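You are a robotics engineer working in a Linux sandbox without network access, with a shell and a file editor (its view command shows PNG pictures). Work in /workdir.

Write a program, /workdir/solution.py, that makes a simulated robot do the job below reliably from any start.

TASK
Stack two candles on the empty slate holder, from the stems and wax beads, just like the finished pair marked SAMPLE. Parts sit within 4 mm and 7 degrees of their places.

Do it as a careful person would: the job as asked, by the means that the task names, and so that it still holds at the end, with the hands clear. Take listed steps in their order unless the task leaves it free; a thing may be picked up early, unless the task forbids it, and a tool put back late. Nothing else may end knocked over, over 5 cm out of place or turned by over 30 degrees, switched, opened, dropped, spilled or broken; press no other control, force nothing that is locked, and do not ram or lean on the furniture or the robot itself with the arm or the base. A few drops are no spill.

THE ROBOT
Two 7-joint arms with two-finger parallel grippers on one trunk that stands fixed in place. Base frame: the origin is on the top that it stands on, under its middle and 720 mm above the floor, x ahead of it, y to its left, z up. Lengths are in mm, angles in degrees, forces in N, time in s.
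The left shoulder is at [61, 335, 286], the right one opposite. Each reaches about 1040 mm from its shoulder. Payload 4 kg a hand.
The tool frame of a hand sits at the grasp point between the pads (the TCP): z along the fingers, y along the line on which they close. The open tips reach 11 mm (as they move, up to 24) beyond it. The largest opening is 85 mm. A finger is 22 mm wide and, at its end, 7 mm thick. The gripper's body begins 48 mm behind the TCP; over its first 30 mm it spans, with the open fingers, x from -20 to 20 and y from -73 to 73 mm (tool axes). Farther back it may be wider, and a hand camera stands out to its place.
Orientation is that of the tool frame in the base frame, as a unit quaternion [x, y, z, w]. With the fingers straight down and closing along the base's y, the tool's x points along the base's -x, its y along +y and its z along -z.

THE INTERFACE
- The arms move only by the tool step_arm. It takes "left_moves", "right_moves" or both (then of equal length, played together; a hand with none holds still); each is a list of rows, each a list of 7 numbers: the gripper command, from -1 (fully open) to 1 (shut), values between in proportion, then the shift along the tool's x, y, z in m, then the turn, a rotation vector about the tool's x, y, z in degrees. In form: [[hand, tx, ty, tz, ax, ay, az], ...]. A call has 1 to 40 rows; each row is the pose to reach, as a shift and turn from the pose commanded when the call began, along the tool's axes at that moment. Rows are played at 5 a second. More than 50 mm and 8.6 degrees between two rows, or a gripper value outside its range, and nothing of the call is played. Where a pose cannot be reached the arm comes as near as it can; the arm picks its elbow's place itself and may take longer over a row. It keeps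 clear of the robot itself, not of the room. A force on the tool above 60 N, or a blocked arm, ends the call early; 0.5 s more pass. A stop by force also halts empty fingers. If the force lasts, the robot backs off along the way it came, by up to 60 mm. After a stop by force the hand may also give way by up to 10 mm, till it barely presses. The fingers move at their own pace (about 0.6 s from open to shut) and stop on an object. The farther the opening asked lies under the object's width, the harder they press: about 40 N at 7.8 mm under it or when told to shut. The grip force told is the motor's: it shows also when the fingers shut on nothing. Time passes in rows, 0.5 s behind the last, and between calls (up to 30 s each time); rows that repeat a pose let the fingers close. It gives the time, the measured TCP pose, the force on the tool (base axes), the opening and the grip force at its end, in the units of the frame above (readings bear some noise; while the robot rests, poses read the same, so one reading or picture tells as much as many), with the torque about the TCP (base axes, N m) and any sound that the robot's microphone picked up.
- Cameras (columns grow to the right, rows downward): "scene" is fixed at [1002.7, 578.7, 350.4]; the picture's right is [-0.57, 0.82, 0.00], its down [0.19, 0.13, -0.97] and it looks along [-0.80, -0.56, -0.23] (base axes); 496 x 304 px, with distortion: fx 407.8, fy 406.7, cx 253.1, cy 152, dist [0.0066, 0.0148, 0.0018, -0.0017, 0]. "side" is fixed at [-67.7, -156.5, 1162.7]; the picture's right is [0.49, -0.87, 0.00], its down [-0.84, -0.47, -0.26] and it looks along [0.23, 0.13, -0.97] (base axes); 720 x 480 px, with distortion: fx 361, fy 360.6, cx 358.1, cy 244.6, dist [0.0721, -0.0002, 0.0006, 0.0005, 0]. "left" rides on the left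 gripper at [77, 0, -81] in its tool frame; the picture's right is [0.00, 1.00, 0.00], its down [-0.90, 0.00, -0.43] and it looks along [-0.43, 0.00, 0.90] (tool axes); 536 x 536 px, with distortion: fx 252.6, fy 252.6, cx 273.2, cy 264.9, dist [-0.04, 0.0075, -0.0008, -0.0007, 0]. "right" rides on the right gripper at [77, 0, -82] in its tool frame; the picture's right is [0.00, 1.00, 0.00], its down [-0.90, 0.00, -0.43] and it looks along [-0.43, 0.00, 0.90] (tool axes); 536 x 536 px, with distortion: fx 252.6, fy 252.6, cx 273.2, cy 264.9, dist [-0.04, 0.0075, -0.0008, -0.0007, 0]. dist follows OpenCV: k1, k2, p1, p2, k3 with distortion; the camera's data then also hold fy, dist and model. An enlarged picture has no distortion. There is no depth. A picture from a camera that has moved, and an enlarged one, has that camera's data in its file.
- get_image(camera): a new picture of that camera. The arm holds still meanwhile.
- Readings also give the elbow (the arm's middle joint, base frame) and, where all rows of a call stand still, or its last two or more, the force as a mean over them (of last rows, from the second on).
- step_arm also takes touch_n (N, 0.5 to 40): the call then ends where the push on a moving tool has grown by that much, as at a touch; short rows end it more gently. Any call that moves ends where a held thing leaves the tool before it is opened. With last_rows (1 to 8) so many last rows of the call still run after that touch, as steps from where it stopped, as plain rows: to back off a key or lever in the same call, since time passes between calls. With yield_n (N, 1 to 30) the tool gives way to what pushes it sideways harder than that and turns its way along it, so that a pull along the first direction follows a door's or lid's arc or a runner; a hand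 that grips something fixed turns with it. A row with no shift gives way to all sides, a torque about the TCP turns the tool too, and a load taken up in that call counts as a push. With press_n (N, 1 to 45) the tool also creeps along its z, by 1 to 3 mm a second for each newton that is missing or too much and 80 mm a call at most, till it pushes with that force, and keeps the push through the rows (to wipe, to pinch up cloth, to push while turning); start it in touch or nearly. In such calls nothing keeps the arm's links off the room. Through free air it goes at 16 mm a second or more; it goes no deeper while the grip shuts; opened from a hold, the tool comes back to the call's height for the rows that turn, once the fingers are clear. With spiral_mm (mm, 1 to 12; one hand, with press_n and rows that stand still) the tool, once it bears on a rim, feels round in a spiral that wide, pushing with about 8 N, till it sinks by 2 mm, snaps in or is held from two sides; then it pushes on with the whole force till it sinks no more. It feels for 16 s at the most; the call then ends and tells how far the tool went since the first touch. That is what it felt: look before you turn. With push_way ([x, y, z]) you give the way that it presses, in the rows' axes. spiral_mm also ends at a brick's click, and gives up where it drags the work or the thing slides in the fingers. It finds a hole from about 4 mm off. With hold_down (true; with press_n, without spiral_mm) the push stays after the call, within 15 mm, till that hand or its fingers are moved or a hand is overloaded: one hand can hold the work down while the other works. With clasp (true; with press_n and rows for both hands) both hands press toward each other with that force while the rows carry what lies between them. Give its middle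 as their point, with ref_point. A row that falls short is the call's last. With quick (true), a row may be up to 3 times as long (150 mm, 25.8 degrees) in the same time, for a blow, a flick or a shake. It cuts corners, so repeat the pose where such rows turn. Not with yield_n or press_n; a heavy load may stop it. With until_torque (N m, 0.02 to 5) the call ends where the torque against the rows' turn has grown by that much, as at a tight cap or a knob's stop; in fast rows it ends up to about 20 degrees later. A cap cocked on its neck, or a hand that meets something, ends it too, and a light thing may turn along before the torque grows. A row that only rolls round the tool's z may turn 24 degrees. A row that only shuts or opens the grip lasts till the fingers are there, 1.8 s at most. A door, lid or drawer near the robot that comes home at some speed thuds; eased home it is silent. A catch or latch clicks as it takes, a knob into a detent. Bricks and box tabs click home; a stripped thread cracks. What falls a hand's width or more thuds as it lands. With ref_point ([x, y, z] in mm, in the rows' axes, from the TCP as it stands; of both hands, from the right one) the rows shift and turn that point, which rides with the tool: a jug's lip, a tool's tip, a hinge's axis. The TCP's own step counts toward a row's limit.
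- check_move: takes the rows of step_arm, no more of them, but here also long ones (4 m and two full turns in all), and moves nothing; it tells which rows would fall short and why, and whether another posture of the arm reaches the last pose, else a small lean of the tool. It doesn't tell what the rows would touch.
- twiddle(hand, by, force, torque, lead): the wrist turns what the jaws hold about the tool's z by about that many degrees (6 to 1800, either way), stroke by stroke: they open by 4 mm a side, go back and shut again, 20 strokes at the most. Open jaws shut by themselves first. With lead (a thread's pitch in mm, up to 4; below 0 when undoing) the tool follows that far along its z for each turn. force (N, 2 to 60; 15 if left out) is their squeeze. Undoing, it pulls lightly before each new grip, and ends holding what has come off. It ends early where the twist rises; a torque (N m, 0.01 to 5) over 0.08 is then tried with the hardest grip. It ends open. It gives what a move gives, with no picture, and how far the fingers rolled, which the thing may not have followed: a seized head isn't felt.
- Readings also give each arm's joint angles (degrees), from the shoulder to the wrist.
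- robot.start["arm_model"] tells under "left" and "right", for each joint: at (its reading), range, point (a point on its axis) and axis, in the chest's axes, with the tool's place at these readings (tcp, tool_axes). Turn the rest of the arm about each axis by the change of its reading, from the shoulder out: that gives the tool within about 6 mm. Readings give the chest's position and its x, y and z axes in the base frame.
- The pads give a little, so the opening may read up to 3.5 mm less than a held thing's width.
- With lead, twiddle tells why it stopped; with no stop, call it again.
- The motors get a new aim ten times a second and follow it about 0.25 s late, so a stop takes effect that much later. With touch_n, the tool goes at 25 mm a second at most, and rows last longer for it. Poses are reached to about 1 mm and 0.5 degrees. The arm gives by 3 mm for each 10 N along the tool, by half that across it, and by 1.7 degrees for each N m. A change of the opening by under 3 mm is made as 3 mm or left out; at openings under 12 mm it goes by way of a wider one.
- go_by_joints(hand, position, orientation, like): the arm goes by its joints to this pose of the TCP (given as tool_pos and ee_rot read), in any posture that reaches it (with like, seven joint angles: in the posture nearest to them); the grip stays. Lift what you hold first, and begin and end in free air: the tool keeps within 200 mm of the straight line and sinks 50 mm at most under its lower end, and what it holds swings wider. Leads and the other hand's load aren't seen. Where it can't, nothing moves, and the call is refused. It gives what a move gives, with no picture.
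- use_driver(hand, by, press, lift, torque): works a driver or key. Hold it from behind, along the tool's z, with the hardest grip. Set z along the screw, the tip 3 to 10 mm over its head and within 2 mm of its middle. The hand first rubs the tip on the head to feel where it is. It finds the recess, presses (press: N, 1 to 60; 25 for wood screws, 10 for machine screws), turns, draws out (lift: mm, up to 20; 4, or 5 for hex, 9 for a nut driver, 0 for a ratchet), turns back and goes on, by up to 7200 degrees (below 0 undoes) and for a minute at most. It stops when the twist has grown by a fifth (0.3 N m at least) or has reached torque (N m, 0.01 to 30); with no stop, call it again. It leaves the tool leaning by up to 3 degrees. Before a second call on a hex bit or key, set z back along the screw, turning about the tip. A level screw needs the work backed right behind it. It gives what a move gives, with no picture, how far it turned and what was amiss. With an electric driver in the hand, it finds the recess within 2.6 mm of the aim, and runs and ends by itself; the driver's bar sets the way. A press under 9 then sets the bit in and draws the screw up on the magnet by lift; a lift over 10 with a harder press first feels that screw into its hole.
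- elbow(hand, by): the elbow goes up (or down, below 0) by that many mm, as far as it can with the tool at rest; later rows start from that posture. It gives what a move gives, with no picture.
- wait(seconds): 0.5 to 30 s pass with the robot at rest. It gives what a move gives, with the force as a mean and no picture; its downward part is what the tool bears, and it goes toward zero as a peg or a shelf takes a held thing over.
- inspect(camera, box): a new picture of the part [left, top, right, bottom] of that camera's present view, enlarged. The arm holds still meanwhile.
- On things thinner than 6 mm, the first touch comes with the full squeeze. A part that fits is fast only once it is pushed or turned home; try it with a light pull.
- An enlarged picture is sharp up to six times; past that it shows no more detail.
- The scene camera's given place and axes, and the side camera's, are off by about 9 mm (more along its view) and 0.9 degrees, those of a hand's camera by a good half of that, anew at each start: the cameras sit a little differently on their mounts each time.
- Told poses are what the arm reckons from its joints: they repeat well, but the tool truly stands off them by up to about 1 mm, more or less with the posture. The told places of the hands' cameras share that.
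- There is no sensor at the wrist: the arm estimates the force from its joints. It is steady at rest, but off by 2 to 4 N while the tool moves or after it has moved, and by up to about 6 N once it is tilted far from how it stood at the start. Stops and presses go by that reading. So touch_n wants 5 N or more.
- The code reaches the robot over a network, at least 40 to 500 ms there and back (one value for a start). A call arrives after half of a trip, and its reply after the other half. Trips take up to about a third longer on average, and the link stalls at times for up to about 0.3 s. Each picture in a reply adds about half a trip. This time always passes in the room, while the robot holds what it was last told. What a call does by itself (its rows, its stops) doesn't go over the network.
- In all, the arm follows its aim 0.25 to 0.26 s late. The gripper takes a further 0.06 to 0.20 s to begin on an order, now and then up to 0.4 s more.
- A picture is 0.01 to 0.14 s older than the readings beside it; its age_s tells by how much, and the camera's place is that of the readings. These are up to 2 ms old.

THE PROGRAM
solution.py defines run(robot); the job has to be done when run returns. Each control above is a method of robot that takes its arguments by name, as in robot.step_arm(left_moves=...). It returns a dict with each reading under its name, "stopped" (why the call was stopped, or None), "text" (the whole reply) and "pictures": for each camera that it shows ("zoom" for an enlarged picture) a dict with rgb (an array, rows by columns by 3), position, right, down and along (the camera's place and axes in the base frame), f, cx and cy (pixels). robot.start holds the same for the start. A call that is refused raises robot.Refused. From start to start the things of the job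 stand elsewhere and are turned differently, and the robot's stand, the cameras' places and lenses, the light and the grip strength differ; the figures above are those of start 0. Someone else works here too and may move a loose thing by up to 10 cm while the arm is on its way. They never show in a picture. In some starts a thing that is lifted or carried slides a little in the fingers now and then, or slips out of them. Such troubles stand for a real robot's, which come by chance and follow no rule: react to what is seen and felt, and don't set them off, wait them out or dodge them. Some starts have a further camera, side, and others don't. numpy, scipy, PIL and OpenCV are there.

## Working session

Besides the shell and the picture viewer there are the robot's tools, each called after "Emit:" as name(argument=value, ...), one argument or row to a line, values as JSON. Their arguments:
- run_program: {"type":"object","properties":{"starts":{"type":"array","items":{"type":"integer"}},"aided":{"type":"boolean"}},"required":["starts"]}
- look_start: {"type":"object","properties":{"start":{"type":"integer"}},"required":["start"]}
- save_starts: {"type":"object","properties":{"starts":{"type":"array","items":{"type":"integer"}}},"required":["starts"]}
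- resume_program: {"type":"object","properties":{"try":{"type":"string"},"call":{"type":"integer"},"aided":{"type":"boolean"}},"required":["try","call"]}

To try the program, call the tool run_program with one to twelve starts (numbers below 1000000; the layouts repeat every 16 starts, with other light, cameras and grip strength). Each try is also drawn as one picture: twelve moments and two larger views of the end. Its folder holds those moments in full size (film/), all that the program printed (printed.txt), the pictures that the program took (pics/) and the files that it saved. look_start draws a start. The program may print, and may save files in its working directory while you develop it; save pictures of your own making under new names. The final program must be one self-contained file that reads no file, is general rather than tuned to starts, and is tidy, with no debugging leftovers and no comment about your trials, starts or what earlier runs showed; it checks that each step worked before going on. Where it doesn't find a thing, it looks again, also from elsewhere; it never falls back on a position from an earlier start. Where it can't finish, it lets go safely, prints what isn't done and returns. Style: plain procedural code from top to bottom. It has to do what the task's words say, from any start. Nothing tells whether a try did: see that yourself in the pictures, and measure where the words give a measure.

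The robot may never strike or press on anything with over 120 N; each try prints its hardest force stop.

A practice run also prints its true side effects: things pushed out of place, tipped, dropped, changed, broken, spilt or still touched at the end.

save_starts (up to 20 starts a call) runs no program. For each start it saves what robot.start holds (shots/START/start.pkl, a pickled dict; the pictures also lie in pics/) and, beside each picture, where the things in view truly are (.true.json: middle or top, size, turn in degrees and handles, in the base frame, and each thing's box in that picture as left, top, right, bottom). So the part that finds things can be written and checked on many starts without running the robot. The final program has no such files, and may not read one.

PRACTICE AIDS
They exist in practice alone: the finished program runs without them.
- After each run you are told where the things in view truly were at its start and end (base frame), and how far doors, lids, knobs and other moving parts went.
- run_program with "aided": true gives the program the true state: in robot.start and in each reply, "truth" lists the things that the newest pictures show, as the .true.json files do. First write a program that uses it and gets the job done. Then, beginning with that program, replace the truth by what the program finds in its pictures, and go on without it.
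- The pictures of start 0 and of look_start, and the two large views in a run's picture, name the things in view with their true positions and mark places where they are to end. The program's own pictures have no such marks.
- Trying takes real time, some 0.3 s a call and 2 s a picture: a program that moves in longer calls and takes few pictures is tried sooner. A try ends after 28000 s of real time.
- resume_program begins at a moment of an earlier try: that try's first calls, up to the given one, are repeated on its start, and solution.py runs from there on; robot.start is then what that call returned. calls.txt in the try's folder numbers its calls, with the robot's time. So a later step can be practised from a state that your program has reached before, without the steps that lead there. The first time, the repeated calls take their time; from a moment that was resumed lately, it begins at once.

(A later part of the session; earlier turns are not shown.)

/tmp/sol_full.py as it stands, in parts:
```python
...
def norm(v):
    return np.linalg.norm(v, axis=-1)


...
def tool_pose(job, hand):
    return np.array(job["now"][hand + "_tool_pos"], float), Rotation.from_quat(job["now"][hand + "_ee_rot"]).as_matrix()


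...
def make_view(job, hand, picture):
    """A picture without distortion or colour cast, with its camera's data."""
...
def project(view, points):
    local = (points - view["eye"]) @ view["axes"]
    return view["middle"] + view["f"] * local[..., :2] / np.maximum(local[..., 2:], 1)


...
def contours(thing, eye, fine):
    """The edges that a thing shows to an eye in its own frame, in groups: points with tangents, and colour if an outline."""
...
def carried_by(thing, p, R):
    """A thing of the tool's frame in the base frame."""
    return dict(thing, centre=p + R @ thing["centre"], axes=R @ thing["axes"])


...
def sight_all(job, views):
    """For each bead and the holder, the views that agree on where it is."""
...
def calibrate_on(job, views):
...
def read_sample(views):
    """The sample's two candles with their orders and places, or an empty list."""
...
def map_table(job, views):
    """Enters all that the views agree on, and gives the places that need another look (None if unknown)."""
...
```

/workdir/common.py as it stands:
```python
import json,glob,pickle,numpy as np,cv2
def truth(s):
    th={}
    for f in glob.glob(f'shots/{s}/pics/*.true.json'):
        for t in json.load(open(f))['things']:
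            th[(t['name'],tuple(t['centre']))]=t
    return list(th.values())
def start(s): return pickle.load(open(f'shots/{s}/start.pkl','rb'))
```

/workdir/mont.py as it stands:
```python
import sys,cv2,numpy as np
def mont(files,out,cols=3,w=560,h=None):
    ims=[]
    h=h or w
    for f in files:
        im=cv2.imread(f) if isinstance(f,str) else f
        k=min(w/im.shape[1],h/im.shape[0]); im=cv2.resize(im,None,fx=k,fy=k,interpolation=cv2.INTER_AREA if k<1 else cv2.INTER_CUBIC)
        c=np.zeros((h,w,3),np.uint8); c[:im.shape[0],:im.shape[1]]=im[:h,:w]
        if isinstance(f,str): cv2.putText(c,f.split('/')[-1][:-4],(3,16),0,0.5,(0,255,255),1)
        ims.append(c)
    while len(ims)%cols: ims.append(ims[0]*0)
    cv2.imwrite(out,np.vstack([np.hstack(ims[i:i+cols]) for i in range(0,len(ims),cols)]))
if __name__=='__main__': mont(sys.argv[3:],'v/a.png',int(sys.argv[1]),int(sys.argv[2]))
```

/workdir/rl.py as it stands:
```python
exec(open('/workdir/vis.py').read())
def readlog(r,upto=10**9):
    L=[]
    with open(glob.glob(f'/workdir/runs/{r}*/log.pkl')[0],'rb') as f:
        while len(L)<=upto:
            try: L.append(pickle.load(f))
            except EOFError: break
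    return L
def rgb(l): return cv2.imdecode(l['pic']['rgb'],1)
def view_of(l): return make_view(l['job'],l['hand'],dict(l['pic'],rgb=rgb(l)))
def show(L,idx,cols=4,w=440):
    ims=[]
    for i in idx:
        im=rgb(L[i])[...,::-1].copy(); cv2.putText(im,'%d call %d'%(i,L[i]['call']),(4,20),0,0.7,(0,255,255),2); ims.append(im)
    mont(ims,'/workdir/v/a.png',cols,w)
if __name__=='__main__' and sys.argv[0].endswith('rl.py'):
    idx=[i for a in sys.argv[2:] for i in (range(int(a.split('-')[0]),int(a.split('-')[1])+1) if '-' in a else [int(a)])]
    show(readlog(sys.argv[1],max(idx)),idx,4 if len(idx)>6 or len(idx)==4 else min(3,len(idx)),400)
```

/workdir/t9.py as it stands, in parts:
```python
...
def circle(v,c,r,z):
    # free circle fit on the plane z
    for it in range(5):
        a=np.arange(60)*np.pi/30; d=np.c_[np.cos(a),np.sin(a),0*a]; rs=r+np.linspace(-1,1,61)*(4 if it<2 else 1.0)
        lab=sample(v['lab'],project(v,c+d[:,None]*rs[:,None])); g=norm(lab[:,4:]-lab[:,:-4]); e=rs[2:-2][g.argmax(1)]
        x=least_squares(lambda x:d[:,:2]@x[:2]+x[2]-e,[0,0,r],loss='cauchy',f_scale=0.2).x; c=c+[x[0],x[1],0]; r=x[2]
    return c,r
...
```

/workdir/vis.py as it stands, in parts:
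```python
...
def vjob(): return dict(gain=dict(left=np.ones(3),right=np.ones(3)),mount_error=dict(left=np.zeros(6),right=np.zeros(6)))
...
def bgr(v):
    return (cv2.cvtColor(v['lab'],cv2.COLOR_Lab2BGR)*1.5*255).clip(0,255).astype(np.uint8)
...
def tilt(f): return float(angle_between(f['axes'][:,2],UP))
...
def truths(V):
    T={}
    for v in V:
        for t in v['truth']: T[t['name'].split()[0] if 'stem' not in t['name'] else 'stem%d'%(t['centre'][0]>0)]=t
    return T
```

Emit:
resume_program(
  try="014_start2",
  call=50,
  aided=true,
)

```text
start 2: the program ran to its end; ended at 212 s after 15 calls; force stops 0; side effects: stack stem broken; picture: runs/015_start2/film.png
truly, at the start (base frame, mm): slate holder middle [131.0, -136.0, 17.0], turned 18.0 degrees; wax stem middle [-180.0, -304.0, 79.0], turned 135.0 degrees; wax stem middle [304.0, 180.0, 79.0], turned 135.0 degrees; blue wax bead middle [399.0, 216.0, 8.0], turned 28.0 degrees; pink wax bead middle [-177.0, -421.0, 14.0], turned -31.0 degrees; yellow wax bead middle [-67.0, -161.0, 16.0], turned -172.0 degrees; green wax bead middle [194.0, 117.0, 17.0], turned -50.0 degrees; red wax bead middle [-55.0, -367.0, 16.0], turned -71.0 degrees; purple wax bead middle [-12.0, -264.0, 16.0], turned -50.0 degrees; orange wax bead middle [217.0, 182.0, 11.0], turned 100.0 degrees; white wax bead middle [241.0, 26.0, 14.0], turned 132.0 degrees; teal wax bead middle [-248.0, -225.0, 14.0], turned -162.0 degrees; brown wax bead middle [339.0, 29.0, 17.0], turned -171.0 degrees; right bead board middle [276.0, 92.0, 15.0], turned 45.0 degrees
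truly, at the end (base frame, mm): slate holder middle [131.0, -136.0, 17.0], turned 18.0 degrees; wax stem middle [-180.0, -304.0, 79.0], turned 135.0 degrees; wax stem middle [305.0, 178.0, 79.0], turned 135.0 degrees; blue wax bead middle [399.0, 216.0, 8.0], turned 28.0 degrees; pink wax bead middle [-177.0, -421.0, 14.0], turned -31.0 degrees; yellow wax bead middle [-67.0, -161.0, 16.0], turned -172.0 degrees; green wax bead middle [194.0, 117.0, 17.0], turned -50.0 degrees; red wax bead middle [-55.0, -367.0, 16.0], turned -71.0 degrees; purple wax bead middle [-12.0, -264.0, 16.0], turned -50.0 degrees; orange wax bead middle [217.0, 182.0, 11.0], turned 100.0 degrees; white wax bead middle [241.0, 26.0, 14.0], turned 132.0 degrees; teal wax bead middle [-248.0, -225.0, 14.0], turned -162.0 degrees; brown wax bead middle [339.0, 29.0, 17.0], turned -171.0 degrees; right bead board middle [276.0, 92.0, 15.0], turned 45.0 degrees; stacking candle sample middle [-103.0, 147.0, 81.0], turned 16.0 degrees
{'stopped': None, 'time_s': 187.2, 'left_tool_pos': [306.4, 181.7, 131.6], 'left_ee_rot': [-0.169, 0.971, -0.028, -0.168], 'left_ft_force': [-0.9, 1.6, 0.9], 'left_wrist_torque': [-0.27, 0.09, 0.02], 'left_opening': 30.0, 'left_grip_force': 0.0, 'left_joint angles': [15.4, 23.9, -3.6, 118.2, -12.9, 54.3, 150.4], 'left_elbow': [225.0, 289.9, 670.9], 'right_tool_pos': [279.7, -590.1, 313.9], 'right_ee_rot': [0.643, 0.766, 0.001, 0.0], 'right_ft_force': [0.1, -0.5, 0.7], 'right_wrist_torque': [-0.02, -0.15, 0.0], 'right_opening': 85.3, 'right_grip_force': 0.0, 'right_joint angles': [-49.8, 5.0, 0.4, 100.1, -0.2, 74.9, 150.2], 'right_elbow': [79.9, -361.0, 705.0], "left joints allow a turn about the tool's z of": [120.0, -360.0], 'chest position': [-0.1, 0.2, 285.8], 'chest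 axes': [[1.0, 0.0, 0.0], [0.0, 1.0, 0.0], [0.0, 0.0, 1.0]]}
14 14.0 0.0 [-1.0, 1.3, 1.0] None [] 835
9.0 9.9 0.9 [-0.9, 1.2, 1.0] None [] 836
16 16.0 0.0 [-0.8, 1.1, 0.9] None [] 837
8.0 9.9 6.3 [-0.7, 1.2, 1.3] None [] 836
16 16.4 0.0 [-0.9, 1.3, 1.0] None [] 837
7.0 9.9 10.7 [-0.8, 1.2, 1.1] None [] 837
16 16.0 0.0 [-0.9, 1.3, 1.2] None [] 839
6 9.2 25.7 [-0.9, 1.2, 1.3] None [] 839
16 15.5 0.1 [-0.9, 1.2, 1.2] None [] 838
5 8.4 30.3 [-0.9, 1.2, 1.2] None [] 837
16 16.0 0.2 [-0.9, 1.4, 1.0] None [] 837
3 8.0 34.3 [-0.7, 1.1, 1.1] None [] 838
16 16.4 0.0 [-0.7, 1.4, 1.2] None [] 838
0 7.1 43.2 [-0.8, 1.6, 1.1] None [] 836
30 30.0 0.0 [-1.0, 1.5, 1.0] None [] 837
time_s: 211.3
left_tool_pos: [306.3, 181.8, 131.1]
left_ee_rot: [-0.169, 0.971, -0.028, -0.168]
left_ft_force: [-1.0, 1.5, 1.0]
left_mean force: [-0.86, 1.34, 1.09]
left_wrist_torque: [-0.26, 0.05, 0.01]
left_opening: 30.0
left_grip_force: 0.0
left_joint angles: [15.4, 23.9, -3.6, 118.2, -13.0, 54.2, 150.5]
left_elbow: [226.0, 289.9, 671.0]
right_tool_pos: [279.7, -590.1, 313.9]
right_ee_rot: [0.643, 0.766, 0.001, 0.0]
right_ft_force: [0.2, -0.5, 0.7]
right_mean force: [0.17, -0.52, 0.71]
right_wrist_torque: [-0.04, -0.14, 0.0]
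right_opening: 85.3
right_grip_force: 0.0
right_joint angles: [-49.8, 5.0, 0.4, 100.1, -0.2, 74.9, 150.2]
right_elbow: [79.9, -361.0, 705.0]
left joints allow a turn about the tool's z of: [120.0, -360.0]
chest position: [-0.1, 0.2, 285.8]
chest axes: [[1.0, 0.0, 0.0], [0.0, 1.0, 0.0], [0.0, 0.0, 1.0]]
```

```bash
cd /workdir && cat > solution.py <<'E'
def run(robot):
    for w in (7.6, 30, 7.3, 30, 7.0, 30, 6.7, 30, 6.4, 30, 6.0, 30, 7.2):
        g = 1 - w/42.5
        r = robot.step_arm(left_moves=[[g,0,0,0,0,0,0]]*3)
        if w<20: print(w, r['left_opening'], r['left_grip_force'], r['left_ft_force'], r['stopped'])
    r = robot.step_arm(left_moves=[[g,0,0,-0.01*k,0,0,0] for k in range(1,2)])
    print(w, r['left_opening'], r['left_grip_force'], r['left_ft_force'], r['stopped'])
E
```

```text
(no output)
```

Emit:
resume_program(
  try="014_start2",
  call=50,
)

```text
start 2: the program ran to its end; ended at 211 s after 14 calls; force stops 0; side effects: stack stem broken; stack stem is still touched; picture: runs/016_start2/film.png
truly, at the start (base frame, mm): slate holder middle [131.0, -136.0, 17.0], turned 18.0 degrees; wax stem middle [-180.0, -304.0, 79.0], turned 135.0 degrees; wax stem middle [304.0, 180.0, 79.0], turned 135.0 degrees; blue wax bead middle [399.0, 216.0, 8.0], turned 28.0 degrees; pink wax bead middle [-177.0, -421.0, 14.0], turned -31.0 degrees; yellow wax bead middle [-67.0, -161.0, 16.0], turned -172.0 degrees; green wax bead middle [194.0, 117.0, 17.0], turned -50.0 degrees; red wax bead middle [-55.0, -367.0, 16.0], turned -71.0 degrees; purple wax bead middle [-12.0, -264.0, 16.0], turned -50.0 degrees; orange wax bead middle [217.0, 182.0, 11.0], turned 100.0 degrees; white wax bead middle [241.0, 26.0, 14.0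], turned 132.0 degrees; teal wax bead middle [-248.0, -225.0, 14.0], turned -162.0 degrees; brown wax bead middle [339.0, 29.0, 17.0], turned -171.0 degrees; right bead board middle [276.0, 92.0, 15.0], turned 45.0 degrees
truly, at the end (base frame, mm): slate holder middle [131.0, -136.0, 17.0], turned 18.0 degrees; wax stem middle [-180.0, -304.0, 79.0], turned 135.0 degrees; wax stem middle [307.0, 181.0, 89.0], turned 133.0 degrees; blue wax bead middle [399.0, 216.0, 8.0], turned 28.0 degrees; pink wax bead middle [-177.0, -421.0, 14.0], turned -31.0 degrees; yellow wax bead middle [-67.0, -161.0, 16.0], turned -172.0 degrees; green wax bead middle [194.0, 117.0, 17.0], turned -50.0 degrees; red wax bead middle [-55.0, -367.0, 16.0], turned -71.0 degrees; purple wax bead middle [-12.0, -264.0, 16.0], turned -50.0 degrees; orange wax bead middle [217.0, 182.0, 11.0], turned 100.0 degrees; white wax bead middle [241.0, 26.0, 14.0], turned 132.0 degrees; teal wax bead middle [-248.0, -225.0, 14.0], turned -162.0 degrees; brown wax bead middle [339.0, 29.0, 17.0], turned -171.0 degrees; right bead board middle [276.0, 92.0, 15.0], turned 45.0 degrees; stacking candle sample middle [-103.0, 147.0, 81.0], turned 16.0 degrees
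7.6 9.9 6.5 [-1.0, 1.2, 1.1] None
7.3 9.9 10.6 [-0.8, 1.2, 0.9] None
7.0 9.2 23.5 [-0.6, 1.3, 1.0] None
6.7 9.2 10.4 [-0.8, 1.1, 1.1] None
6.4 8.8 26.8 [-1.0, 1.4, 0.9] None
6.0 8.4 29.7 [-0.7, 1.3, 1.1] None
7.2 8.8 6.6 [-0.8, 1.1, 1.1] None
7.2 8.4 6.7 [0.2, 2.1, -1.1] None
```

```bash
cd /workdir && cat vis.py | head -60
```

```text
import sys,time,pickle,glob,os
for f in sorted(glob.glob('/workdir/src/[0-8]*.py')): exec(compile(open(f).read(),f,'exec'))
from common import *
from mont import mont
np.set_printoptions(suppress=True,linewidth=200,precision=2)
def trace(*a): print(*a)
def vjob(): return dict(gain=dict(left=np.ones(3),right=np.ones(3)),mount_error=dict(left=np.zeros(6),right=np.zeros(6)))
def load(s,job=None):
    job=job or vjob(); L=pickle.load(open(glob.glob(f'/workdir/runs/01[1-9]_start{s}/log.pkl')[0],'rb')); V=[]
    for l in L:
        job['now']=l['now']; v=make_view(job,l['hand'],l['full']); v['truth']=l['truth']; V.append(v)
    return job,V
def bgr(v):
    return (cv2.cvtColor(v['lab'],cv2.COLOR_Lab2BGR)*1.5*255).clip(0,255).astype(np.uint8)
def bead(n,c,axis=UP): return dict(name=n,kind=KINDS[n],centre=np.array(c,float),axes=frame_of(axis))
def tilt(f): return float(angle_between(f['axes'][:,2],UP))
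def crop(v,fits,size=40,out=240,text='',at=None):
    fits=fits if isinstance(fits,list) else [fits]; at=fits[0]['centre'] if at is None else at
    c=project(v,at); w=size*v['f']/((at-v['eye'])@v['axes'][:,2]); k=out/2/w
    M=np.array([[k,0,out/2-k*c[0]],[0,k,out/2-k*c[1]]]); im=cv2.warpAffine((bgr(v)*(0.8+0.2*v['free'][...,None])).astype(np.uint8),M,(out,out),flags=cv2.INTER_CUBIC)
    for f in fits:
      for e,colour in contours(f,(v['eye']-f['centre'])@f['axes'],v['f']/((f['centre']-v['eye'])@v['axes'][:,2])>2.6):
        for p in project(v,f['centre']+e[:,:3]@f['axes'].T):
            q=(M@[*p,1]*16).astype(int); cv2.circle(im,q,9,(255,0,255) if f['name'] not in('purple','pink') else (0,255,255),-1,cv2.LINE_AA,4)
    cv2.putText(im,text,(2,12),0,0.42,(255,255,255),1); return im
def load_aided(r):
    job=vjob(); L=pickle.load(open(f'/workdir/runs/{r}/log.pkl','rb'))
    for l in L:
        c=l['full']; A=np.column_stack([c['right'],c['down'],c['along']])
        import dev
        R=A@dev.CAM_R.T; n=l['name']; w=10 if 'stem' in n else 2*SIZES[KINDS[n]][0]
        job['now']={l['hand']+'_tool_pos':c['position']-R@dev.CAM_P,l['hand']+'_ee_rot':Rotation.from_matrix(R).as_quat(),l['hand']+'_opening':w+(0 if l['tag'] in('held','above','lost') else 13)}
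        l['v']=make_view(job,l['hand'],c); l['z']=make_view(job,l['hand'],l['zoom'])
    return L
def truths(V):
    T={}
    for v in V:
        for t in v['truth']: T[t['name'].split()[0] if 'stem' not in t['name'] else 'stem%d'%(t['centre'][0]>0)]=t
    return T
```

```bash
cd /workdir && cat > solution.py <<'E'
import numpy as np
from scipy.spatial.transform import Rotation
def run(robot):
    R=Rotation.from_quat(robot.start['left_ee_rot']).as_matrix()
    def up(g,z,n=3):
        r=robot.step_arm(left_moves=[[g,*(np.array([0,0,z*k/n])@R/1000),0,0,0] for k in list(range(1,n+1))+[n,n,n]])
        s=[t['centre'] for t in robot.get_image(camera='left')['truth'] if t['name']=='wax stem' and t['centre'][0]>0]
        print('  ',z,r['left_tool_pos'], r['left_opening'], r['left_grip_force'], r['left_mean force'], r['stopped'],s)
    for w in (9.0,8.5,8.0):
        g = 1 - w/42.5
        r = robot.step_arm(left_moves=[[g,0,0,0,0,0,0]]*3)
        print(w, r['left_opening'], r['left_grip_force'], r['left_ft_force'], r['stopped'])
        up(g,10); up(g,-10); up(g,-2); up(g,-2); up(g,4)
        r = robot.step_arm(left_moves=[[1-30/42.5,0,0,0,0,0,0]]*3)
E
```

```text
(no output)
```

Emit:
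resume_program(
  try="014_start2",
  call=50,
  aided=true,
)

```text
start 2: the program ran to its end; ended at 234 s after 36 calls; force stops 0; side effects: none; picture: runs/017_start2/film.png
truly, at the start (base frame, mm): slate holder middle [131.0, -136.0, 17.0], turned 18.0 degrees; wax stem middle [-180.0, -304.0, 79.0], turned 135.0 degrees; wax stem middle [304.0, 180.0, 79.0], turned 135.0 degrees; blue wax bead middle [399.0, 216.0, 8.0], turned 28.0 degrees; pink wax bead middle [-177.0, -421.0, 14.0], turned -31.0 degrees; yellow wax bead middle [-67.0, -161.0, 16.0], turned -172.0 degrees; green wax bead middle [194.0, 117.0, 17.0], turned -50.0 degrees; red wax bead middle [-55.0, -367.0, 16.0], turned -71.0 degrees; purple wax bead middle [-12.0, -264.0, 16.0], turned -50.0 degrees; orange wax bead middle [217.0, 182.0, 11.0], turned 100.0 degrees; white wax bead middle [241.0, 26.0, 14.0], turned 132.0 degrees; teal wax bead middle [-248.0, -225.0, 14.0], turned -162.0 degrees; brown wax bead middle [339.0, 29.0, 17.0], turned -171.0 degrees; right bead board middle [276.0, 92.0, 15.0], turned 45.0 degrees
truly, at the end (base frame, mm): slate holder middle [131.0, -136.0, 17.0], turned 18.0 degrees; wax stem middle [-180.0, -304.0, 79.0], turned 135.0 degrees; wax stem middle [304.0, 181.0, 79.0], turned 126.0 degrees; blue wax bead middle [399.0, 216.0, 8.0], turned 28.0 degrees; pink wax bead middle [-177.0, -421.0, 14.0], turned -31.0 degrees; yellow wax bead middle [-67.0, -161.0, 16.0], turned -172.0 degrees; green wax bead middle [194.0, 118.0, 17.0], turned -50.0 degrees; red wax bead middle [-55.0, -367.0, 16.0], turned -71.0 degrees; purple wax bead middle [-12.0, -264.0, 16.0], turned -50.0 degrees; orange wax bead middle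 [217.0, 182.0, 11.0], turned 100.0 degrees; white wax bead middle [241.0, 26.0, 14.0], turned 132.0 degrees; teal wax bead middle [-248.0, -225.0, 14.0], turned -162.0 degrees; brown wax bead middle [339.0, 29.0, 17.0], turned -171.0 degrees; right bead board middle [276.0, 92.0, 15.0], turned 45.0 degrees; stacking candle sample middle [-103.0, 147.0, 81.0], turned 16.0 degrees
9.0 9.9 0.5 [-1.0, 1.3, 1.0] None
   10 [306.5, 181.4, 141.3] 9.9 0.4 [-0.4, 1.41, 0.11] None [[304.0, 180.0, 89.0]]
   -10 [306.5, 181.4, 131.4] 9.9 0.8 [-0.41, 0.7, 1.79] None [[304.0, 180.0, 79.0]]
   -2 [306.6, 181.3, 129.4] 9.9 0.3 [0.15, 1.81, 2.56] None [[304.0, 180.0, 79.0]]
   -2 [306.9, 181.6, 127.4] 9.7 0.4 [0.58, 1.34, 1.34] None [[304.0, 180.0, 79.0]]
   4 [306.5, 181.6, 131.1] 9.7 0.3 [0.58, 0.95, -0.1] None [[304.0, 180.0, 83.0]]
8.5 9.7 7.3 [0.6, 0.7, 0.0] None
   10 [306.5, 181.6, 141.1] 9.7 7.0 [-1.38, 0.08, 0.49] None [[303.0, 180.0, 89.0]]
   -10 [306.0, 181.5, 131.4] 9.7 6.5 [0.21, 0.64, 1.67] None [[303.0, 180.0, 80.0]]
   -2 [307.0, 181.1, 131.0] 9.7 6.2 [0.24, 0.36, 7.6] None [[303.0, 180.0, 79.0]]
   -2 [307.1, 181.6, 130.5] 9.7 6.5 [0.55, 0.22, 9.05] None [[304.0, 180.0, 79.0]]
   4 [306.8, 181.6, 131.4] 9.7 6.4 [-0.47, -0.57, 1.01] None [[303.0, 180.0, 80.0]]
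8.0 8.8 24.5 [-0.6, -0.5, 1.1] None
   10 [306.6, 181.6, 141.1] 8.8 24.2 [0.04, 0.78, 0.12] None [[304.0, 181.0, 89.0]]
   -10 [306.6, 181.9, 131.4] 8.8 23.4 [-0.2, 1.26, 0.9] None [[304.0, 181.0, 79.0]]
   -2 [306.9, 181.7, 131.2] 8.8 24.0 [-0.95, 1.48, 6.86] None [[304.0, 180.0, 79.0]]
   -2 [307.3, 181.5, 131.2] 8.8 24.1 [-1.51, 1.76, 12.08] None [[304.0, 180.0, 79.0]]
   4 [307.0, 181.7, 131.2] 8.8 23.8 [-0.9, 1.11, 1.65] None [[304.0, 181.0, 79.0]]
```

```bash
cd /workdir
cat > t2.py <<'E'
exec(open('rl.py').read().split("if __name__")[0])
ims=[]
for r,i in [('014_start2',14),('014_start3',32),('014_start5',49),('014_start5',43),('014_start0',14),('014_start1',42),('014_start6',42),('013_start4',14)]:
    L=readlog(r,i); l=L[i]; job=l['job']; v=view_of(l); hand=l['hand']
    print(r,l['name'],hand, job['mount_error'][hand])
    if not job['held'][hand]: continue
    p,R=tool_pose(job,hand); g=carried_by(job['held'][hand],p,R)
    v=dict(v,free=np.ones_like(v['free']))
    f=fit([v],g,[1.5,1.5,2,2,2,0],3,(p-g['centre'])@g['axes'][:,2])
    t=[t for t in L[i-1]['truth'] if t['name']=='wax stem' and t['centre'][2]>100]
    print('  guess',g['centre'],'fit',f['centre'],tilt(f),[round(f[k],2) for k in('seen','outer','inner','colour')],[(x['centre'],x['tilt']) for x in t])
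    im=bgr(v).copy()
    for th,c in((g,(255,0,0)),(f,(255,0,255))):
      for e,colour in contours(th,(v['eye']-th['centre'])@th['axes'],True):
        for q in project(v,th['centre']+e[:,:3]@th['axes'].T): cv2.circle(im,(q*16).astype(int),20,c,-1,cv2.LINE_AA,4)
    ims.append(im[:,130:400])
mont(ims,'v/a.png',8,250)
E
python t2.py
```

```text
014_start2 inspect left [ 3.51 -4.04  3.86  0.29 -0.24 -0.34]
  guess [  94.34 -145.14  128.91] fit [  96.87 -142.97  125.12] 0.9327797697184932 [np.float64(1.0), np.float64(0.41), np.float64(0.23), np.float32(0.84)] [([95.0, -146.0, 130.0], 0)]
014_start3 inspect left [ 6.72 -2.1  -9.03 -0.86 -0.8  -0.88]
  guess [  83.5  -130.52  128.71] fit [  82.54 -128.3   129.18] 0.86237899934072 [np.float64(1.0), np.float64(0.27), np.float64(0.19), np.float32(0.65)] [([83.0, -131.0, 129.0], 1)]
014_start5 inspect left [ -0.19   2.09 -27.83  -0.27  -1.94   2.34]
  guess [167.62 -72.58 129.34] fit [171.3  -74.65 127.05] 2.811824001838811 [np.float64(1.0), np.float64(0.41), np.float64(0.58), np.float32(0.92)] [([165.0, -72.0, 129.0], 1)]
014_start5 inspect left [ -0.19   2.09 -27.83  -0.27  -1.94   2.34]
  guess [  85.65 -165.84  128.81] fit [  88.84 -169.4   128.1 ] 2.6832873727141697 [np.float64(1.0), np.float64(0.53), np.float64(0.42), np.float32(0.91)] [([82.0, -165.0, 129.0], 0)]
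014_start0 inspect right [ 4.83 -0.33  2.66  0.04  0.57  0.21]
  guess [  80.61 -110.31  128.81] fit [  79.06 -109.77  126.73] 0.8769252937404981 [np.float64(1.0), np.float64(0.51), np.float64(0.69), np.float32(0.92)] [([80.0, -111.0, 129.0], 0)]
014_start1 inspect left [ 3.01  1.6   3.47 -0.29  0.37  0.38]
  guess [ 185.48 -183.85  128.9 ] fit [ 187.07 -183.81  128.27] 0.5329999891622788 [np.float64(1.0), np.float64(0.48), np.float64(0.58), np.float32(1.0)] [([184.0, -182.0, 129.0], 0)]
014_start6 get_image left [ 0.24 15.   -3.01  0.6   1.15 -0.  ]
  guess [  59.17 -135.31  257.42] fit [  57.14 -137.18  258.02] 5.031733092345536 [np.float64(1.0), np.float64(0.93), np.float64(0.93), np.float32(1.0)] [([99.0, -172.0, 129.0], 1)]
013_start4 inspect right [-0.37 -1.51 -2.59 -0.04  0.16 -0.04]
  guess [162.35 -71.33 129.1 ] fit [162.59 -70.62 127.26] 0.5648489898546282 [np.float64(1.0), np.float64(0.74), np.float64(0.92), np.float32(0.98)] [([162.0, -72.0, 129.0], 1)]
```

View /workdir/v/a.png

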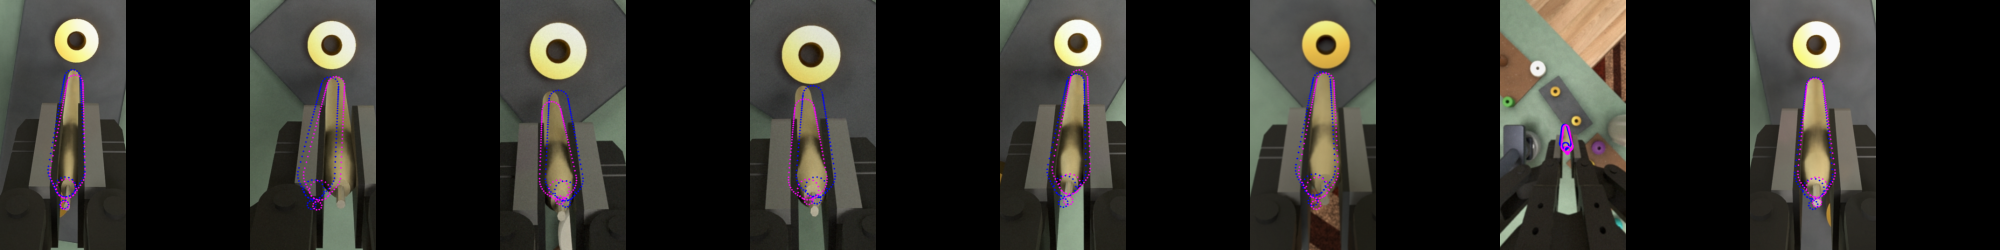

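```bash
cd /workdir && cat > t3.py <<'E'
exec(open('rl.py').read().split("if __name__")[0])
r=sys.argv[1]; n=int(sys.argv[2])
L=readlog(r,n)[:n]
job=vjob(); job['sample']=[]; V=[]
prev={}
for i,l in enumerate(L):
    job['now']=l['job']['now']; v=make_view(job,l['hand'],dict(l['pic'],rgb=rgb(l))); v['truth']=l['truth']; V.append(v)
    for t in l['truth']:
        k=t['name']+(str(t['centre'][0]>0) if 'stem' in t['name'] else '')
        if k in prev and norm(np.array(t['centre'])-prev[k])>1.5: print('   MOVED',i,k,prev[k],t['centre'])
        prev[k]=np.array(t['centre'])
    sight_all(job,[v])
    T={t['name'].split()[0].replace('slate','holder'):t for t in l['truth']}
    s=''
    for name,th in v['things'].items():
        e=th['centre']-T[name]['centre']+(UP*17 if name=='holder' else 0) if name in T else None
        s+=' %s%s'%(name[:3], np.round(e).astype(int).tolist() if e is not None else '?')
    print(i,l['hand'][0],s.replace(', ',','), np.round(l['job']['mount_error'][l['hand']],1) if i%11==0 else '')
pickle.dump([{k:x for k,x in v.items() if k in('things','truth','told','hand','f','middle')} for v in V],open(f'/tmp/sight_{r}.pkl','wb'))
E
python t3.py 014_start5 22
```

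```text
0 l  blu[3,-4,-6] gre[8,-7,1] ora[7,-7,1] bro[5,-3,-5] [0. 0. 0. 0. 0. 0.]
1 l  blu[-5,0,-6] whi[0,4,-4] gre[2,0,1] ora[1,0,1] bro[-2,3,-4] hol[12,14,0] 
2 l  blu[-12,-6,-6] whi[-5,-3,-5] pur[0,-6,-3] gre[-6,-10,2] ora[-30,-521,1] pin[5,0,1] tea[6,-7,1] bro[-10,-4,-4] hol[-3,-4,-3] 
3 l  whi[-4,6,-5] yel[4,5,-5] pur[2,3,-4] gre[-3,0,1] ora[-4,0,1] tea[15,4,2] red[14,11,-1] bro[-6,5,-4] hol[-1,6,-1] 
4 l  blu[-531,-131,-3] whi[-377,121,-4] yel[3,16,-5] pur[1,12,-5] gre[-4,8,1] ora[-5,7,1] tea[15,20,1] red[-152,362,-1] bro[-455,-309,-4] 
5 r  blu[10,3,-5] whi[5,-2,-4] yel[-5,-6,-2] pur[-2,-3,0] gre[1,-2,3] ora[3,0,2] bro[5,-2,-2] hol[0,-3,3] 
6 r  blu[7,8,-6] whi[3,4,-3] pur[-4,2,-1] gre[2,3,3] ora[3,4,2] tea[-1,3,3] red[-8,-2,-2] hol[0,2,2] 
7 r  whi[-372,105,-3] pur[-97,297,1] gre[4,-1,2] tea[1,-2,4] 
   MOVED 8 sticky-footed wick [-354. -425.   37.] [-387.0, -457.0, 37.0]
8 r  yel[4,3,-3] pur[4,3,-3] gre[-263,37,4] ora[5,0,0] pin[3,-1,3] tea[3,1,2] red[2,-1,-3] hol[6,1,0] 
   MOVED 9 sticky-footed wick [-387. -457.   37.] [-354.0, -425.0, 37.0]
   MOVED 9 sticky-footed wick [-354. -425.   37.] [-387.0, -457.0, 37.0]
9 r  blu[-498,-96,-3] yel[5,5,-4] pur[5,4,-2] pin[3,1,3] tea[4,1,3] red[3,3,-3] 
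   MOVED 10 sticky-footed wick [-387. -457.   37.] [-354.0, -425.0, 37.0]
   MOVED 10 sticky-footed wick [-354. -425.   37.] [-387.0, -457.0, 37.0]
10 r  yel[0,4,-2] pin[-2,0,3] red[-3,0,-3] 
11 l  whi[-371,126,-4] yel[2,15,-4] pur[-1,11,-6] tea[12,19,2] hol[-248,211,-1] [ -2.1   3.5 -10.3   0.3  -0.5   0.8]
12 l  whi[-379,101,-3] yel[-3,12,-8] pur[-2,13,-4] 
13 l  whi[-372,109,-5] pur[-94,296,0] tea[9,15,-1] 
14 l  whi[-371,127,-4] yel[-3,10,-10] pur[-1,11,-6] tea[10,17,0] 
15 l  blu[-3,-5,-6] whi[1,-2,-3] gre[2,-5,1] ora[1,-5,1] bro[-1,-2,-4] hol[4,-3,-1] 
16 l  blu[-3,4,-5] whi[3,7,-6] pur[25,11,-1] gre[7,3,1] ora[5,2,0] bro[1,6,-3] 
17 l  whi[-7,-1,-6] yel[-2,-3,-5] pur[-3,-4,-4] gre[-9,-4,1] ora[-8,-6,1] pin[3,5,1] tea[3,-3,1] red[3,0,-2] hol[-5,-1,-2] 
18 r  blu[9,7,-5] whi[5,3,-3] pur[-2,1,-1] gre[3,2,2] ora[4,3,2] tea[-1,2,4] bro[6,3,-3] hol[2,1,2] 
19 r  whi[-373,105,-4] pur[-97,296,3] gre[4,0,2] 
20 r  blu[7,4,-5] whi[3,-1,-4] yel[-7,-4,-3] pur[-6,-3,-1] gre[-2,0,2] pin[-5,-1,3] tea[-4,-1,4] bro[2,-1,-1] hol[-3,-2,2] 
21 r  blu[8,7,-5] whi[5,4,-3] yel[-4,1,-2] pur[-3,2,-2] gre[3,2,2] ora[4,3,2] tea[-2,2,3] red[-146,491,-3] bro[5,3,-2] hol[2,1,2] 
```

```bash
cd /workdir && python t3.py 014_start3 14; python t3.py 014_start6 14
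```

```text
0 l  blu[-2,-1,-2] whi[0,2,-5] gre[2,1,0] ora[1,1,-5] bro[1,2,-4] [0. 0. 0. 0. 0. 0.]
1 l  blu[-3,-2,-1] whi[-3,0,-4] gre[4,0,1] ora[-1,-1,-4] pin[-152,407,1] tea[18,291,3] bro[-1,0,-3] hol[10,23,0] 
2 l  blu[-3,-6,-3] whi[-1,-2,-5] pur[-1,2,-5] gre[1,-7,1] ora[0,-3,-4] pin[0,5,-2] bro[0,-4,-4] hol[0,-1,-3] 
3 l  whi[-3,-2,-4] yel[-1,1,-4] pur[-2,1,-4] gre[1,-7,1] ora[-1,-4,-4] pin[-3,3,-1] tea[5,4,2] red[-153,592,5] bro[-1,-3,-3] hol[-1,0,-2] 
4 l  whi[-405,160,0] yel[-10,-3,-5] pur[-92,367,1] gre[-7,-1,0] pin[-153,413,4] tea[-4,4,2] bro[-426,-360,-3] 
5 r  blu[-2,4,0] whi[2,6,-4] yel[-3,1,-4] pur[0,1,-3] gre[-2,2,1] ora[0,6,-4] bro[0,5,-2] hol[0,3,1] 
6 r  whi[-2,-2,-1] yel[-5,-7,-5] pur[-4,-7,-4] gre[-4,-5,2] ora[-4,-1,-3] pin[-2,-6,-1] tea[2,-6,3] bro[-3,-2,-2] hol[-2,-5,1] 
7 r  blu[-630,-35,2] whi[-388,94,-1] pur[-86,377,0] pin[-141,432,2] tea[0,-3,2] bro[-395,134,-2] 
   MOVED 8 sticky-footed wick [-354. -425.   37.] [-387.0, -457.0, 37.0]
8 r  yel[-5,2,-4] pur[-2,3,-5] gre[-6,4,-1] ora[-1,11,-6] pin[-4,0,0] tea[-5,-1,2] red[-3,-1,2] hol[-4,2,0] 
   MOVED 9 sticky-footed wick [-387. -457.   37.] [-354.0, -425.0, 37.0]
   MOVED 9 sticky-footed wick [-354. -425.   37.] [-387.0, -457.0, 37.0]
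9 r  yel[-5,2,-5] pur[-3,3,-5] pin[-4,-1,0] tea[-5,-4,2] red[-4,-2,2] hol[-5,-2,1] 
   MOVED 10 sticky-footed wick [-387. -457.   37.] [-354.0, -425.0, 37.0]
   MOVED 10 sticky-footed wick [-354. -425.   37.] [-387.0, -457.0, 37.0]
10 r  yel[5,2,-3] pur[6,1,-6] pin[4,-2,0] tea[3,-2,2] red[5,-1,2] 
11 l  yel[-9,0,-6] pur[-87,378,-4] pin[-149,431,4] tea[-3,5,2] [-0.6 -0.5 -8.2 -0.3  0.1 -0.5]
12 l  blu[-612,-43,1] yel[-10,-4,-5] pur[-11,-6,-6] gre[-435,-135,3] pin[-153,411,5] tea[-4,4,3] bro[-434,-360,-3] 
13 l  whi[-372,112,-3] pur[-84,384,2] pin[-144,443,1] tea[-4,6,0] 
0 l  blu[4,7,0] gre[-1,4,-4] ora[2,8,2] bro[3,6,-3] [0. 0. 0. 0. 0. 0.]
1 l  blu[2,-7,2] whi[0,-10,-3] gre[0,-9,-3] ora[3,-6,3] tea[117,419,4] bro[0,-8,-3] 
2 l  whi[12,0,-5] yel[7,1,-3] pur[5,-2,-5] gre[10,2,-4] ora[8,1,3] bro[10,1,-2] hol[7,0,0] 
3 l  whi[-5,-5,-2] yel[-11,-8,-3] pur[-11,-11,-5] gre[-7,-2,-4] ora[-4,-7,2] pin[-84,616,7] red[-9,-10,2] bro[-5,-5,-3] hol[-5,-7,1] 
4 l  yel[-13,-19,-3] gre[-6,-10,-3] tea[-14,-19,3] bro[-472,-387,-4] 
5 r  blu[-8,-2,-2] whi[-3,3,-5] yel[-1,2,-6] pur[-1,2,-6] gre[-2,1,-4] ora[-4,-2,0] bro[-5,0,-3] hol[-2,3,-3] 
6 r  blu[-7,-7,-2] whi[-3,-2,-4] yel[-1,-3,-4] pur[-3,-4,-6] gre[-3,-4,-4] ora[-3,-8,1] tea[6,-1,1] bro[-5,-4,-3] hol[-1,-2,-1] 
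7 r  blu[-602,-69,4] whi[-338,207,-4] pur[-55,394,-2] gre[-5,2,-4] pin[-72,615,5] red[-181,600,1] hol[-226,265,0] 
   MOVED 8 sticky-footed wick [-354. -425.   37.] [-387.0, -457.0, 37.0]
8 r  yel[-4,2,-5] pur[-4,1,-5] gre[-5,0,-6] ora[-8,-4,-2] pin[-3,4,1] tea[0,0,1] red[-3,2,-2] bro[-747,-421,-2] hol[-8,-3,0] 
   MOVED 9 sticky-footed wick [-387. -457.   37.] [-354.0, -425.0, 37.0]
   MOVED 9 sticky-footed wick [-354. -425.   37.] [-387.0, -457.0, 37.0]
9 r  yel[-4,-1,-4] pur[-4,-1,-6] pin[-2,1,1] tea[0,-3,1] red[-3,-1,-2] bro[-780,-460,-4] 
   MOVED 10 sticky-footed wick [-387. -457.   37.] [-354.0, -425.0, 37.0]
   MOVED 10 sticky-footed wick [-354. -425.   37.] [-387.0, -457.0, 37.0]
10 r  yel[2,-1,-5] pur[2,-1,-6] pin[3,2,1] tea[5,-2,1] red[2,0,-1] bro[-809,-485,-5] 
11 l  yel[-188,355,-3] pur[-66,392,-3] gre[-439,101,-2] pin[-96,610,7] [ 1.3  6.5  1.9  0.1  0.7 -0.2]
12 l  yel[-12,-27,-2] pur[-7,-24,-2] gre[-440,26,-3] pin[-8,-29,3] tea[-9,-16,4] red[-7,-27,2] bro[-460,-394,-2] hol[-1,-14,1] 
13 l  yel[-179,372,-3] pur[-64,398,-3] gre[-6,3,-3] pin[-90,621,7] 
```

```bash
cd /workdir && cat > t4.py <<'E'
exec(open('rl.py').read().split("if __name__")[0])
from multiprocessing import Pool
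def one(r):
    cv2.setNumThreads(1)
    L=readlog(r,11)[:11]
    job=L[0]['job']; job['sample']=[]; V=[]
    for i,l in enumerate(L):
        job['now']=l['job']['now']; v=make_view(job,l['hand'],dict(l['pic'],rgb=rgb(l))); v['truth']=l['truth']; V.append(v)
    t0=time.time()
    calibrate_on(job,V); job['sample']=read_sample(V); d=map_table(job,V)
    T=truths(V); g=sight_all(job,V)
    s='%s %.0fs %s %s\n  doubts %s sample %s true %s\n'%(r,time.time()-t0,job['mount_error']['left'],job['mount_error']['right'],d,[(round(float(c['weakest']),2),c['place'],c['order']) for c in job['sample']],[(t['centre'],t['yaw']) for n,t in T.items() if n=='stacking'])
    s+='  '+' '.join('%s%d%s'%(n[:3],len(g.get(n,[])),np.round(t['centre']-T[n if n in KINDS else 'stem%d'%(t['centre'][0]>0)]['centre'],1).tolist()) for n,t in job['things'].items()).replace(', ',',')
    if job['holder']: s+=' hol%s'%np.round(job['holder']['centre']-T['slate']['centre'],1)[:2]
    return s+' boards %d'%len(job['boards'])
with Pool(4) as p:
    for s in p.map(one,sys.argv[1:]): print(s)
E
nproc; export OMP_NUM_THREADS=1; python t4.py 014_start0 014_start1 014_start2 014_start3 014_start5 014_start6
```

```text
2
014_start0 66s [ 4.6  -1.76  5.08 -0.14 -0.09 -0.13] [ 4.83 -0.33  2.66  0.04  0.57  0.21]
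  doubts [] sample [(0.25, array([-135.7,   73.2]), ['purple', 'orange', 'white', 'teal', 'brown']), (0.55, array([-196.07,  -25.99]), ['blue', 'pink', 'yellow', 'green', 'red'])] true [([-166.0, 23.0, 81.0], 59.0)]
  blu3[-0.2,-0.2,0.9] whi6[0.2,-0.4,-0.7] yel8[0.1,-0.2,-0.3] pur6[0.2,-0.6,0.2] gre7[-0.2,0.2,-0.7] ora7[0.2,-0.6,-0.1] pin4[0.9,0.1,0.8] tea5[0.5,-0.1,0.0] red4[-0.2,-0.1,-0.4] bro5[0.4,-0.5,-0.6] fir0[1.0,0.2,-0.2] sec0[0.6,-0.4,-0.3] hol[ 0.3 -0.6] boards 2
014_start1 67s [ 1.34 -1.02  2.58 -0.39  0.47  0.23] [3.59 1.87 0.03 0.91 0.24 0.25]
  doubts [] sample [(0.01, array([-113.24,  198.47]), ['purple', 'orange', 'white', 'teal', 'brown']), (0.31, array([-136.21,   84.73]), ['blue', 'pink', 'yellow', 'green', 'red'])] true [([-124.0, 142.0, 81.0], 79.0)]
  blu3[-1.7,-0.4,0.6] whi5[-0.6,0.2,-0.8] yel8[-1.0,-0.4,-0.2] pur7[-0.6,-0.2,-0.6] gre8[-1.3,0.1,-0.5] ora7[-0.7,0.1,0.1] pin3[-0.8,0.1,-0.3] tea7[-1.0,-0.5,-0.0] red5[-0.6,-0.0,-1.0] bro6[-0.4,0.1,-0.9] fir0[-0.2,0.1,-0.4] sec0[-0.6,-0.4,-0.4] hol[-1.2  0.3] boards 2
014_start2 68s [ 3.51 -4.04  3.86  0.29 -0.24 -0.34] [-4.78 -0.47 -1.1   0.24  0.1  -0.86]
  doubts [] sample [(0.62, array([-47.98, 162.61]), ['purple', 'orange', 'white', 'teal', 'brown']), (0.56, array([-159.79,  131.45]), ['blue', 'pink', 'yellow', 'green', 'red'])] true [([-103.0, 147.0, 81.0], 16.0)]
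  blu4[-1.8,-0.7,1.0] whi6[-0.3,0.3,0.3] yel7[-0.5,0.6,-0.6] pur7[-0.1,0.5,-0.8] gre7[-0.7,0.2,0.4] ora7[-1.0,0.0,0.4] pin5[-0.5,-0.1,-0.9] tea7[-0.3,-0.3,-1.0] red6[0.4,0.1,-1.1] bro5[-1.4,0.6,-0.5] fir0[-1.0,-1.0,0.1] sec0[0.5,-0.2,-0.3] hol[-0.5  0.1] boards 2
014_start3 71s [-0.63 -0.54 -8.15 -0.26  0.12 -0.54] [ 5.01  2.69  1.11  0.29 -0.15  0.29]
  doubts [] sample [(0.09, array([-56.2 , 138.04]), ['purple', 'orange', 'white', 'teal', 'brown']), (0.48, array([-145.49,   63.62]), ['blue', 'pink', 'yellow', 'green', 'red'])] true [([-100.0, 101.0, 81.0], 40.0)]
  blu4[-0.3,-1.2,-0.1] whi6[-0.4,0.0,0.8] yel7[-0.3,-1.2,0.2] pur7[-0.0,-0.5,0.5] gre8[-0.2,-0.5,0.1] ora7[-0.9,-0.7,0.5] pin6[-0.2,-0.8,0.2] tea7[-0.2,-0.7,0.1] red3[-0.0,-0.9,-0.9] bro6[-0.0,-0.5,-0.3] fir0[-0.7,-1.6,0.2] sec0[0.9,-0.7,-0.3] hol[ 0.2 -0.9] boards 2
014_start5 32s [ -2.13   3.51 -10.26   0.33  -0.52   0.83] [-4.56  1.15  5.32  0.24  0.29 -0.27]
  doubts [] sample [(0.5, array([-148.11,   30.  ]), ['blue', 'pink', 'yellow', 'green', 'red']), (0.0, array([-127.3 ,  142.95]), ['orange', 'purple', 'brown', 'white', 'teal'])] true [([-140.0, 88.0, 81.0], 82.0)]
  blu5[-0.3,-0.7,0.2] whi5[0.2,-0.2,0.1] yel6[0.1,0.2,0.3] pur7[-0.4,-0.8,-0.2] gre8[-0.4,-0.5,0.4] ora7[0.1,-0.0,0.4] pin4[-0.1,-0.1,0.6] tea7[0.3,-0.4,0.3] red5[0.4,0.0,0.2] bro5[-0.1,-0.4,-0.3] fir0[-0.4,-0.9,0.1] sec0[0.6,-0.1,0.3] hol[-0.4 -0.3] boards 2
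014_start6 31s [ 1.29  6.51  1.87  0.15  0.69 -0.2 ] [ 2.18  0.32 -5.81  0.03  0.09  0.16]
  doubts [] sample [(0.06, array([-43.29, 137.71]), ['purple', 'orange', 'white', 'teal', 'brown']), (0.4, array([-158.54,  119.91]), ['blue', 'pink', 'yellow', 'green', 'red'])] true [([-99.0, 128.0, 81.0], 9.0)]
  blu4[-0.8,-0.2,-2.3] whi5[-0.8,0.4,-1.0] yel8[-0.6,0.6,0.5] pur7[-0.7,-0.2,0.8] gre9[-0.4,-0.3,-1.0] ora7[-0.9,0.3,-0.3] pin3[-0.3,1.2,1.1] tea5[0.7,0.4,1.6] red4[-0.2,0.6,1.4] bro6[-1.1,-0.1,-1.9] fir0[1.1,0.0,0.5] sec0[-1.2,-0.3,-0.4] hol[-0.6 -0.2] boards 2
```

```bash
cd /workdir && cat common.py | head -30; ls shots | tr '\n' ' '; cat > t5.py <<'E'
from common import *
import numpy as np, cv2
from mont import mont
ims=[]
for s in range(16):
    st=start(s); p=st['pictures']['scene']
    print(s,np.round(p['position']),round(p['f']),p['rgb'].shape,'side' in st['pictures'] and np.round(st['pictures']['side']['position']))
    ims.append(np.asarray(p['rgb'])[...,::-1].copy())
mont(ims,'v/a.png',4,480)
E
python t5.py; cat mont.py
```

```text
import json,glob,pickle,numpy as np,cv2
def truth(s):
    th={}
    for f in glob.glob(f'shots/{s}/pics/*.true.json'):
        for t in json.load(open(f))['things']:
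            th[(t['name'],tuple(t['centre']))]=t
    return list(th.values())
def start(s): return pickle.load(open(f'shots/{s}/start.pkl','rb'))
0 1 10 11 12 13 14 15 2 3 4 5 6 7 8 9 0 [1003.  579.  350.] 408 (304, 496, 3) [ -68. -156. 1163.]
1 [  780. -1549.   704.] 408 (304, 496, 3) [ 365.  -73. 1156.]
2 [-549. -695.  436.] 343 (304, 496, 3) [ -69.  240. 1078.]
3 [1034.  123.  500.] 390 (304, 496, 3) [ 207. -312. 1115.]
4 [1061.  345.  518.] 408 (304, 496, 3) [ 199.  285. 1124.]
5 [ 551. -869.  429.] 366 (304, 496, 3) [ 343. -205. 1111.]
6 [1178. -770.  370.] 408 (304, 496, 3) [  98. -517. 1413.]
7 [920. 420. 397.] 398 (304, 496, 3) [ 461.  131. 1058.]
8 [1111.  224.  539.] 391 (304, 496, 3) [ 514.   12. 1136.]
9 [1091.  341.  550.] 396 (304, 496, 3) [ 238. -187. 1156.]
10 [1077.  581.  454.] 408 (304, 496, 3) [ 202.  285. 1194.]
11 [-515. -744.  487.] 345 (304, 496, 3) [ 118. -442. 1071.]
12 [  434. -1766.   665.] 408 (304, 496, 3) [ 169. -307. 1122.]
13 [-513. -756.  392.] 350 (304, 496, 3) [   3. -395. 1082.]
14 [-561. -808.  471.] 336 (304, 496, 3) [ 209. -348. 1115.]
15 [-662. -589.  357.] 395 (304, 496, 3) [  27.   53. 1098.]
import sys,cv2,numpy as np
def mont(files,out,cols=3,w=560,h=None):
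    ims=[]
    h=h or w
    for f in files:
        im=cv2.imread(f) if isinstance(f,str) else f
        k=min(w/im.shape[1],h/im.shape[0]); im=cv2.resize(im,None,fx=k,fy=k,interpolation=cv2.INTER_AREA if k<1 else cv2.INTER_CUBIC)
        c=np.zeros((h,w,3),np.uint8); c[:im.shape[0],:im.shape[1]]=im[:h,:w]
        if isinstance(f,str): cv2.putText(c,f.split('/')[-1][:-4],(3,16),0,0.5,(0,255,255),1)
        ims.append(c)
    while len(ims)%cols: ims.append(ims[0]*0)
    cv2.imwrite(out,np.vstack([np.hstack(ims[i:i+cols]) for i in range(0,len(ims),cols)]))
if __name__=='__main__': mont(sys.argv[3:],'v/a.png',int(sys.argv[1]),int(sys.argv[2]))
```

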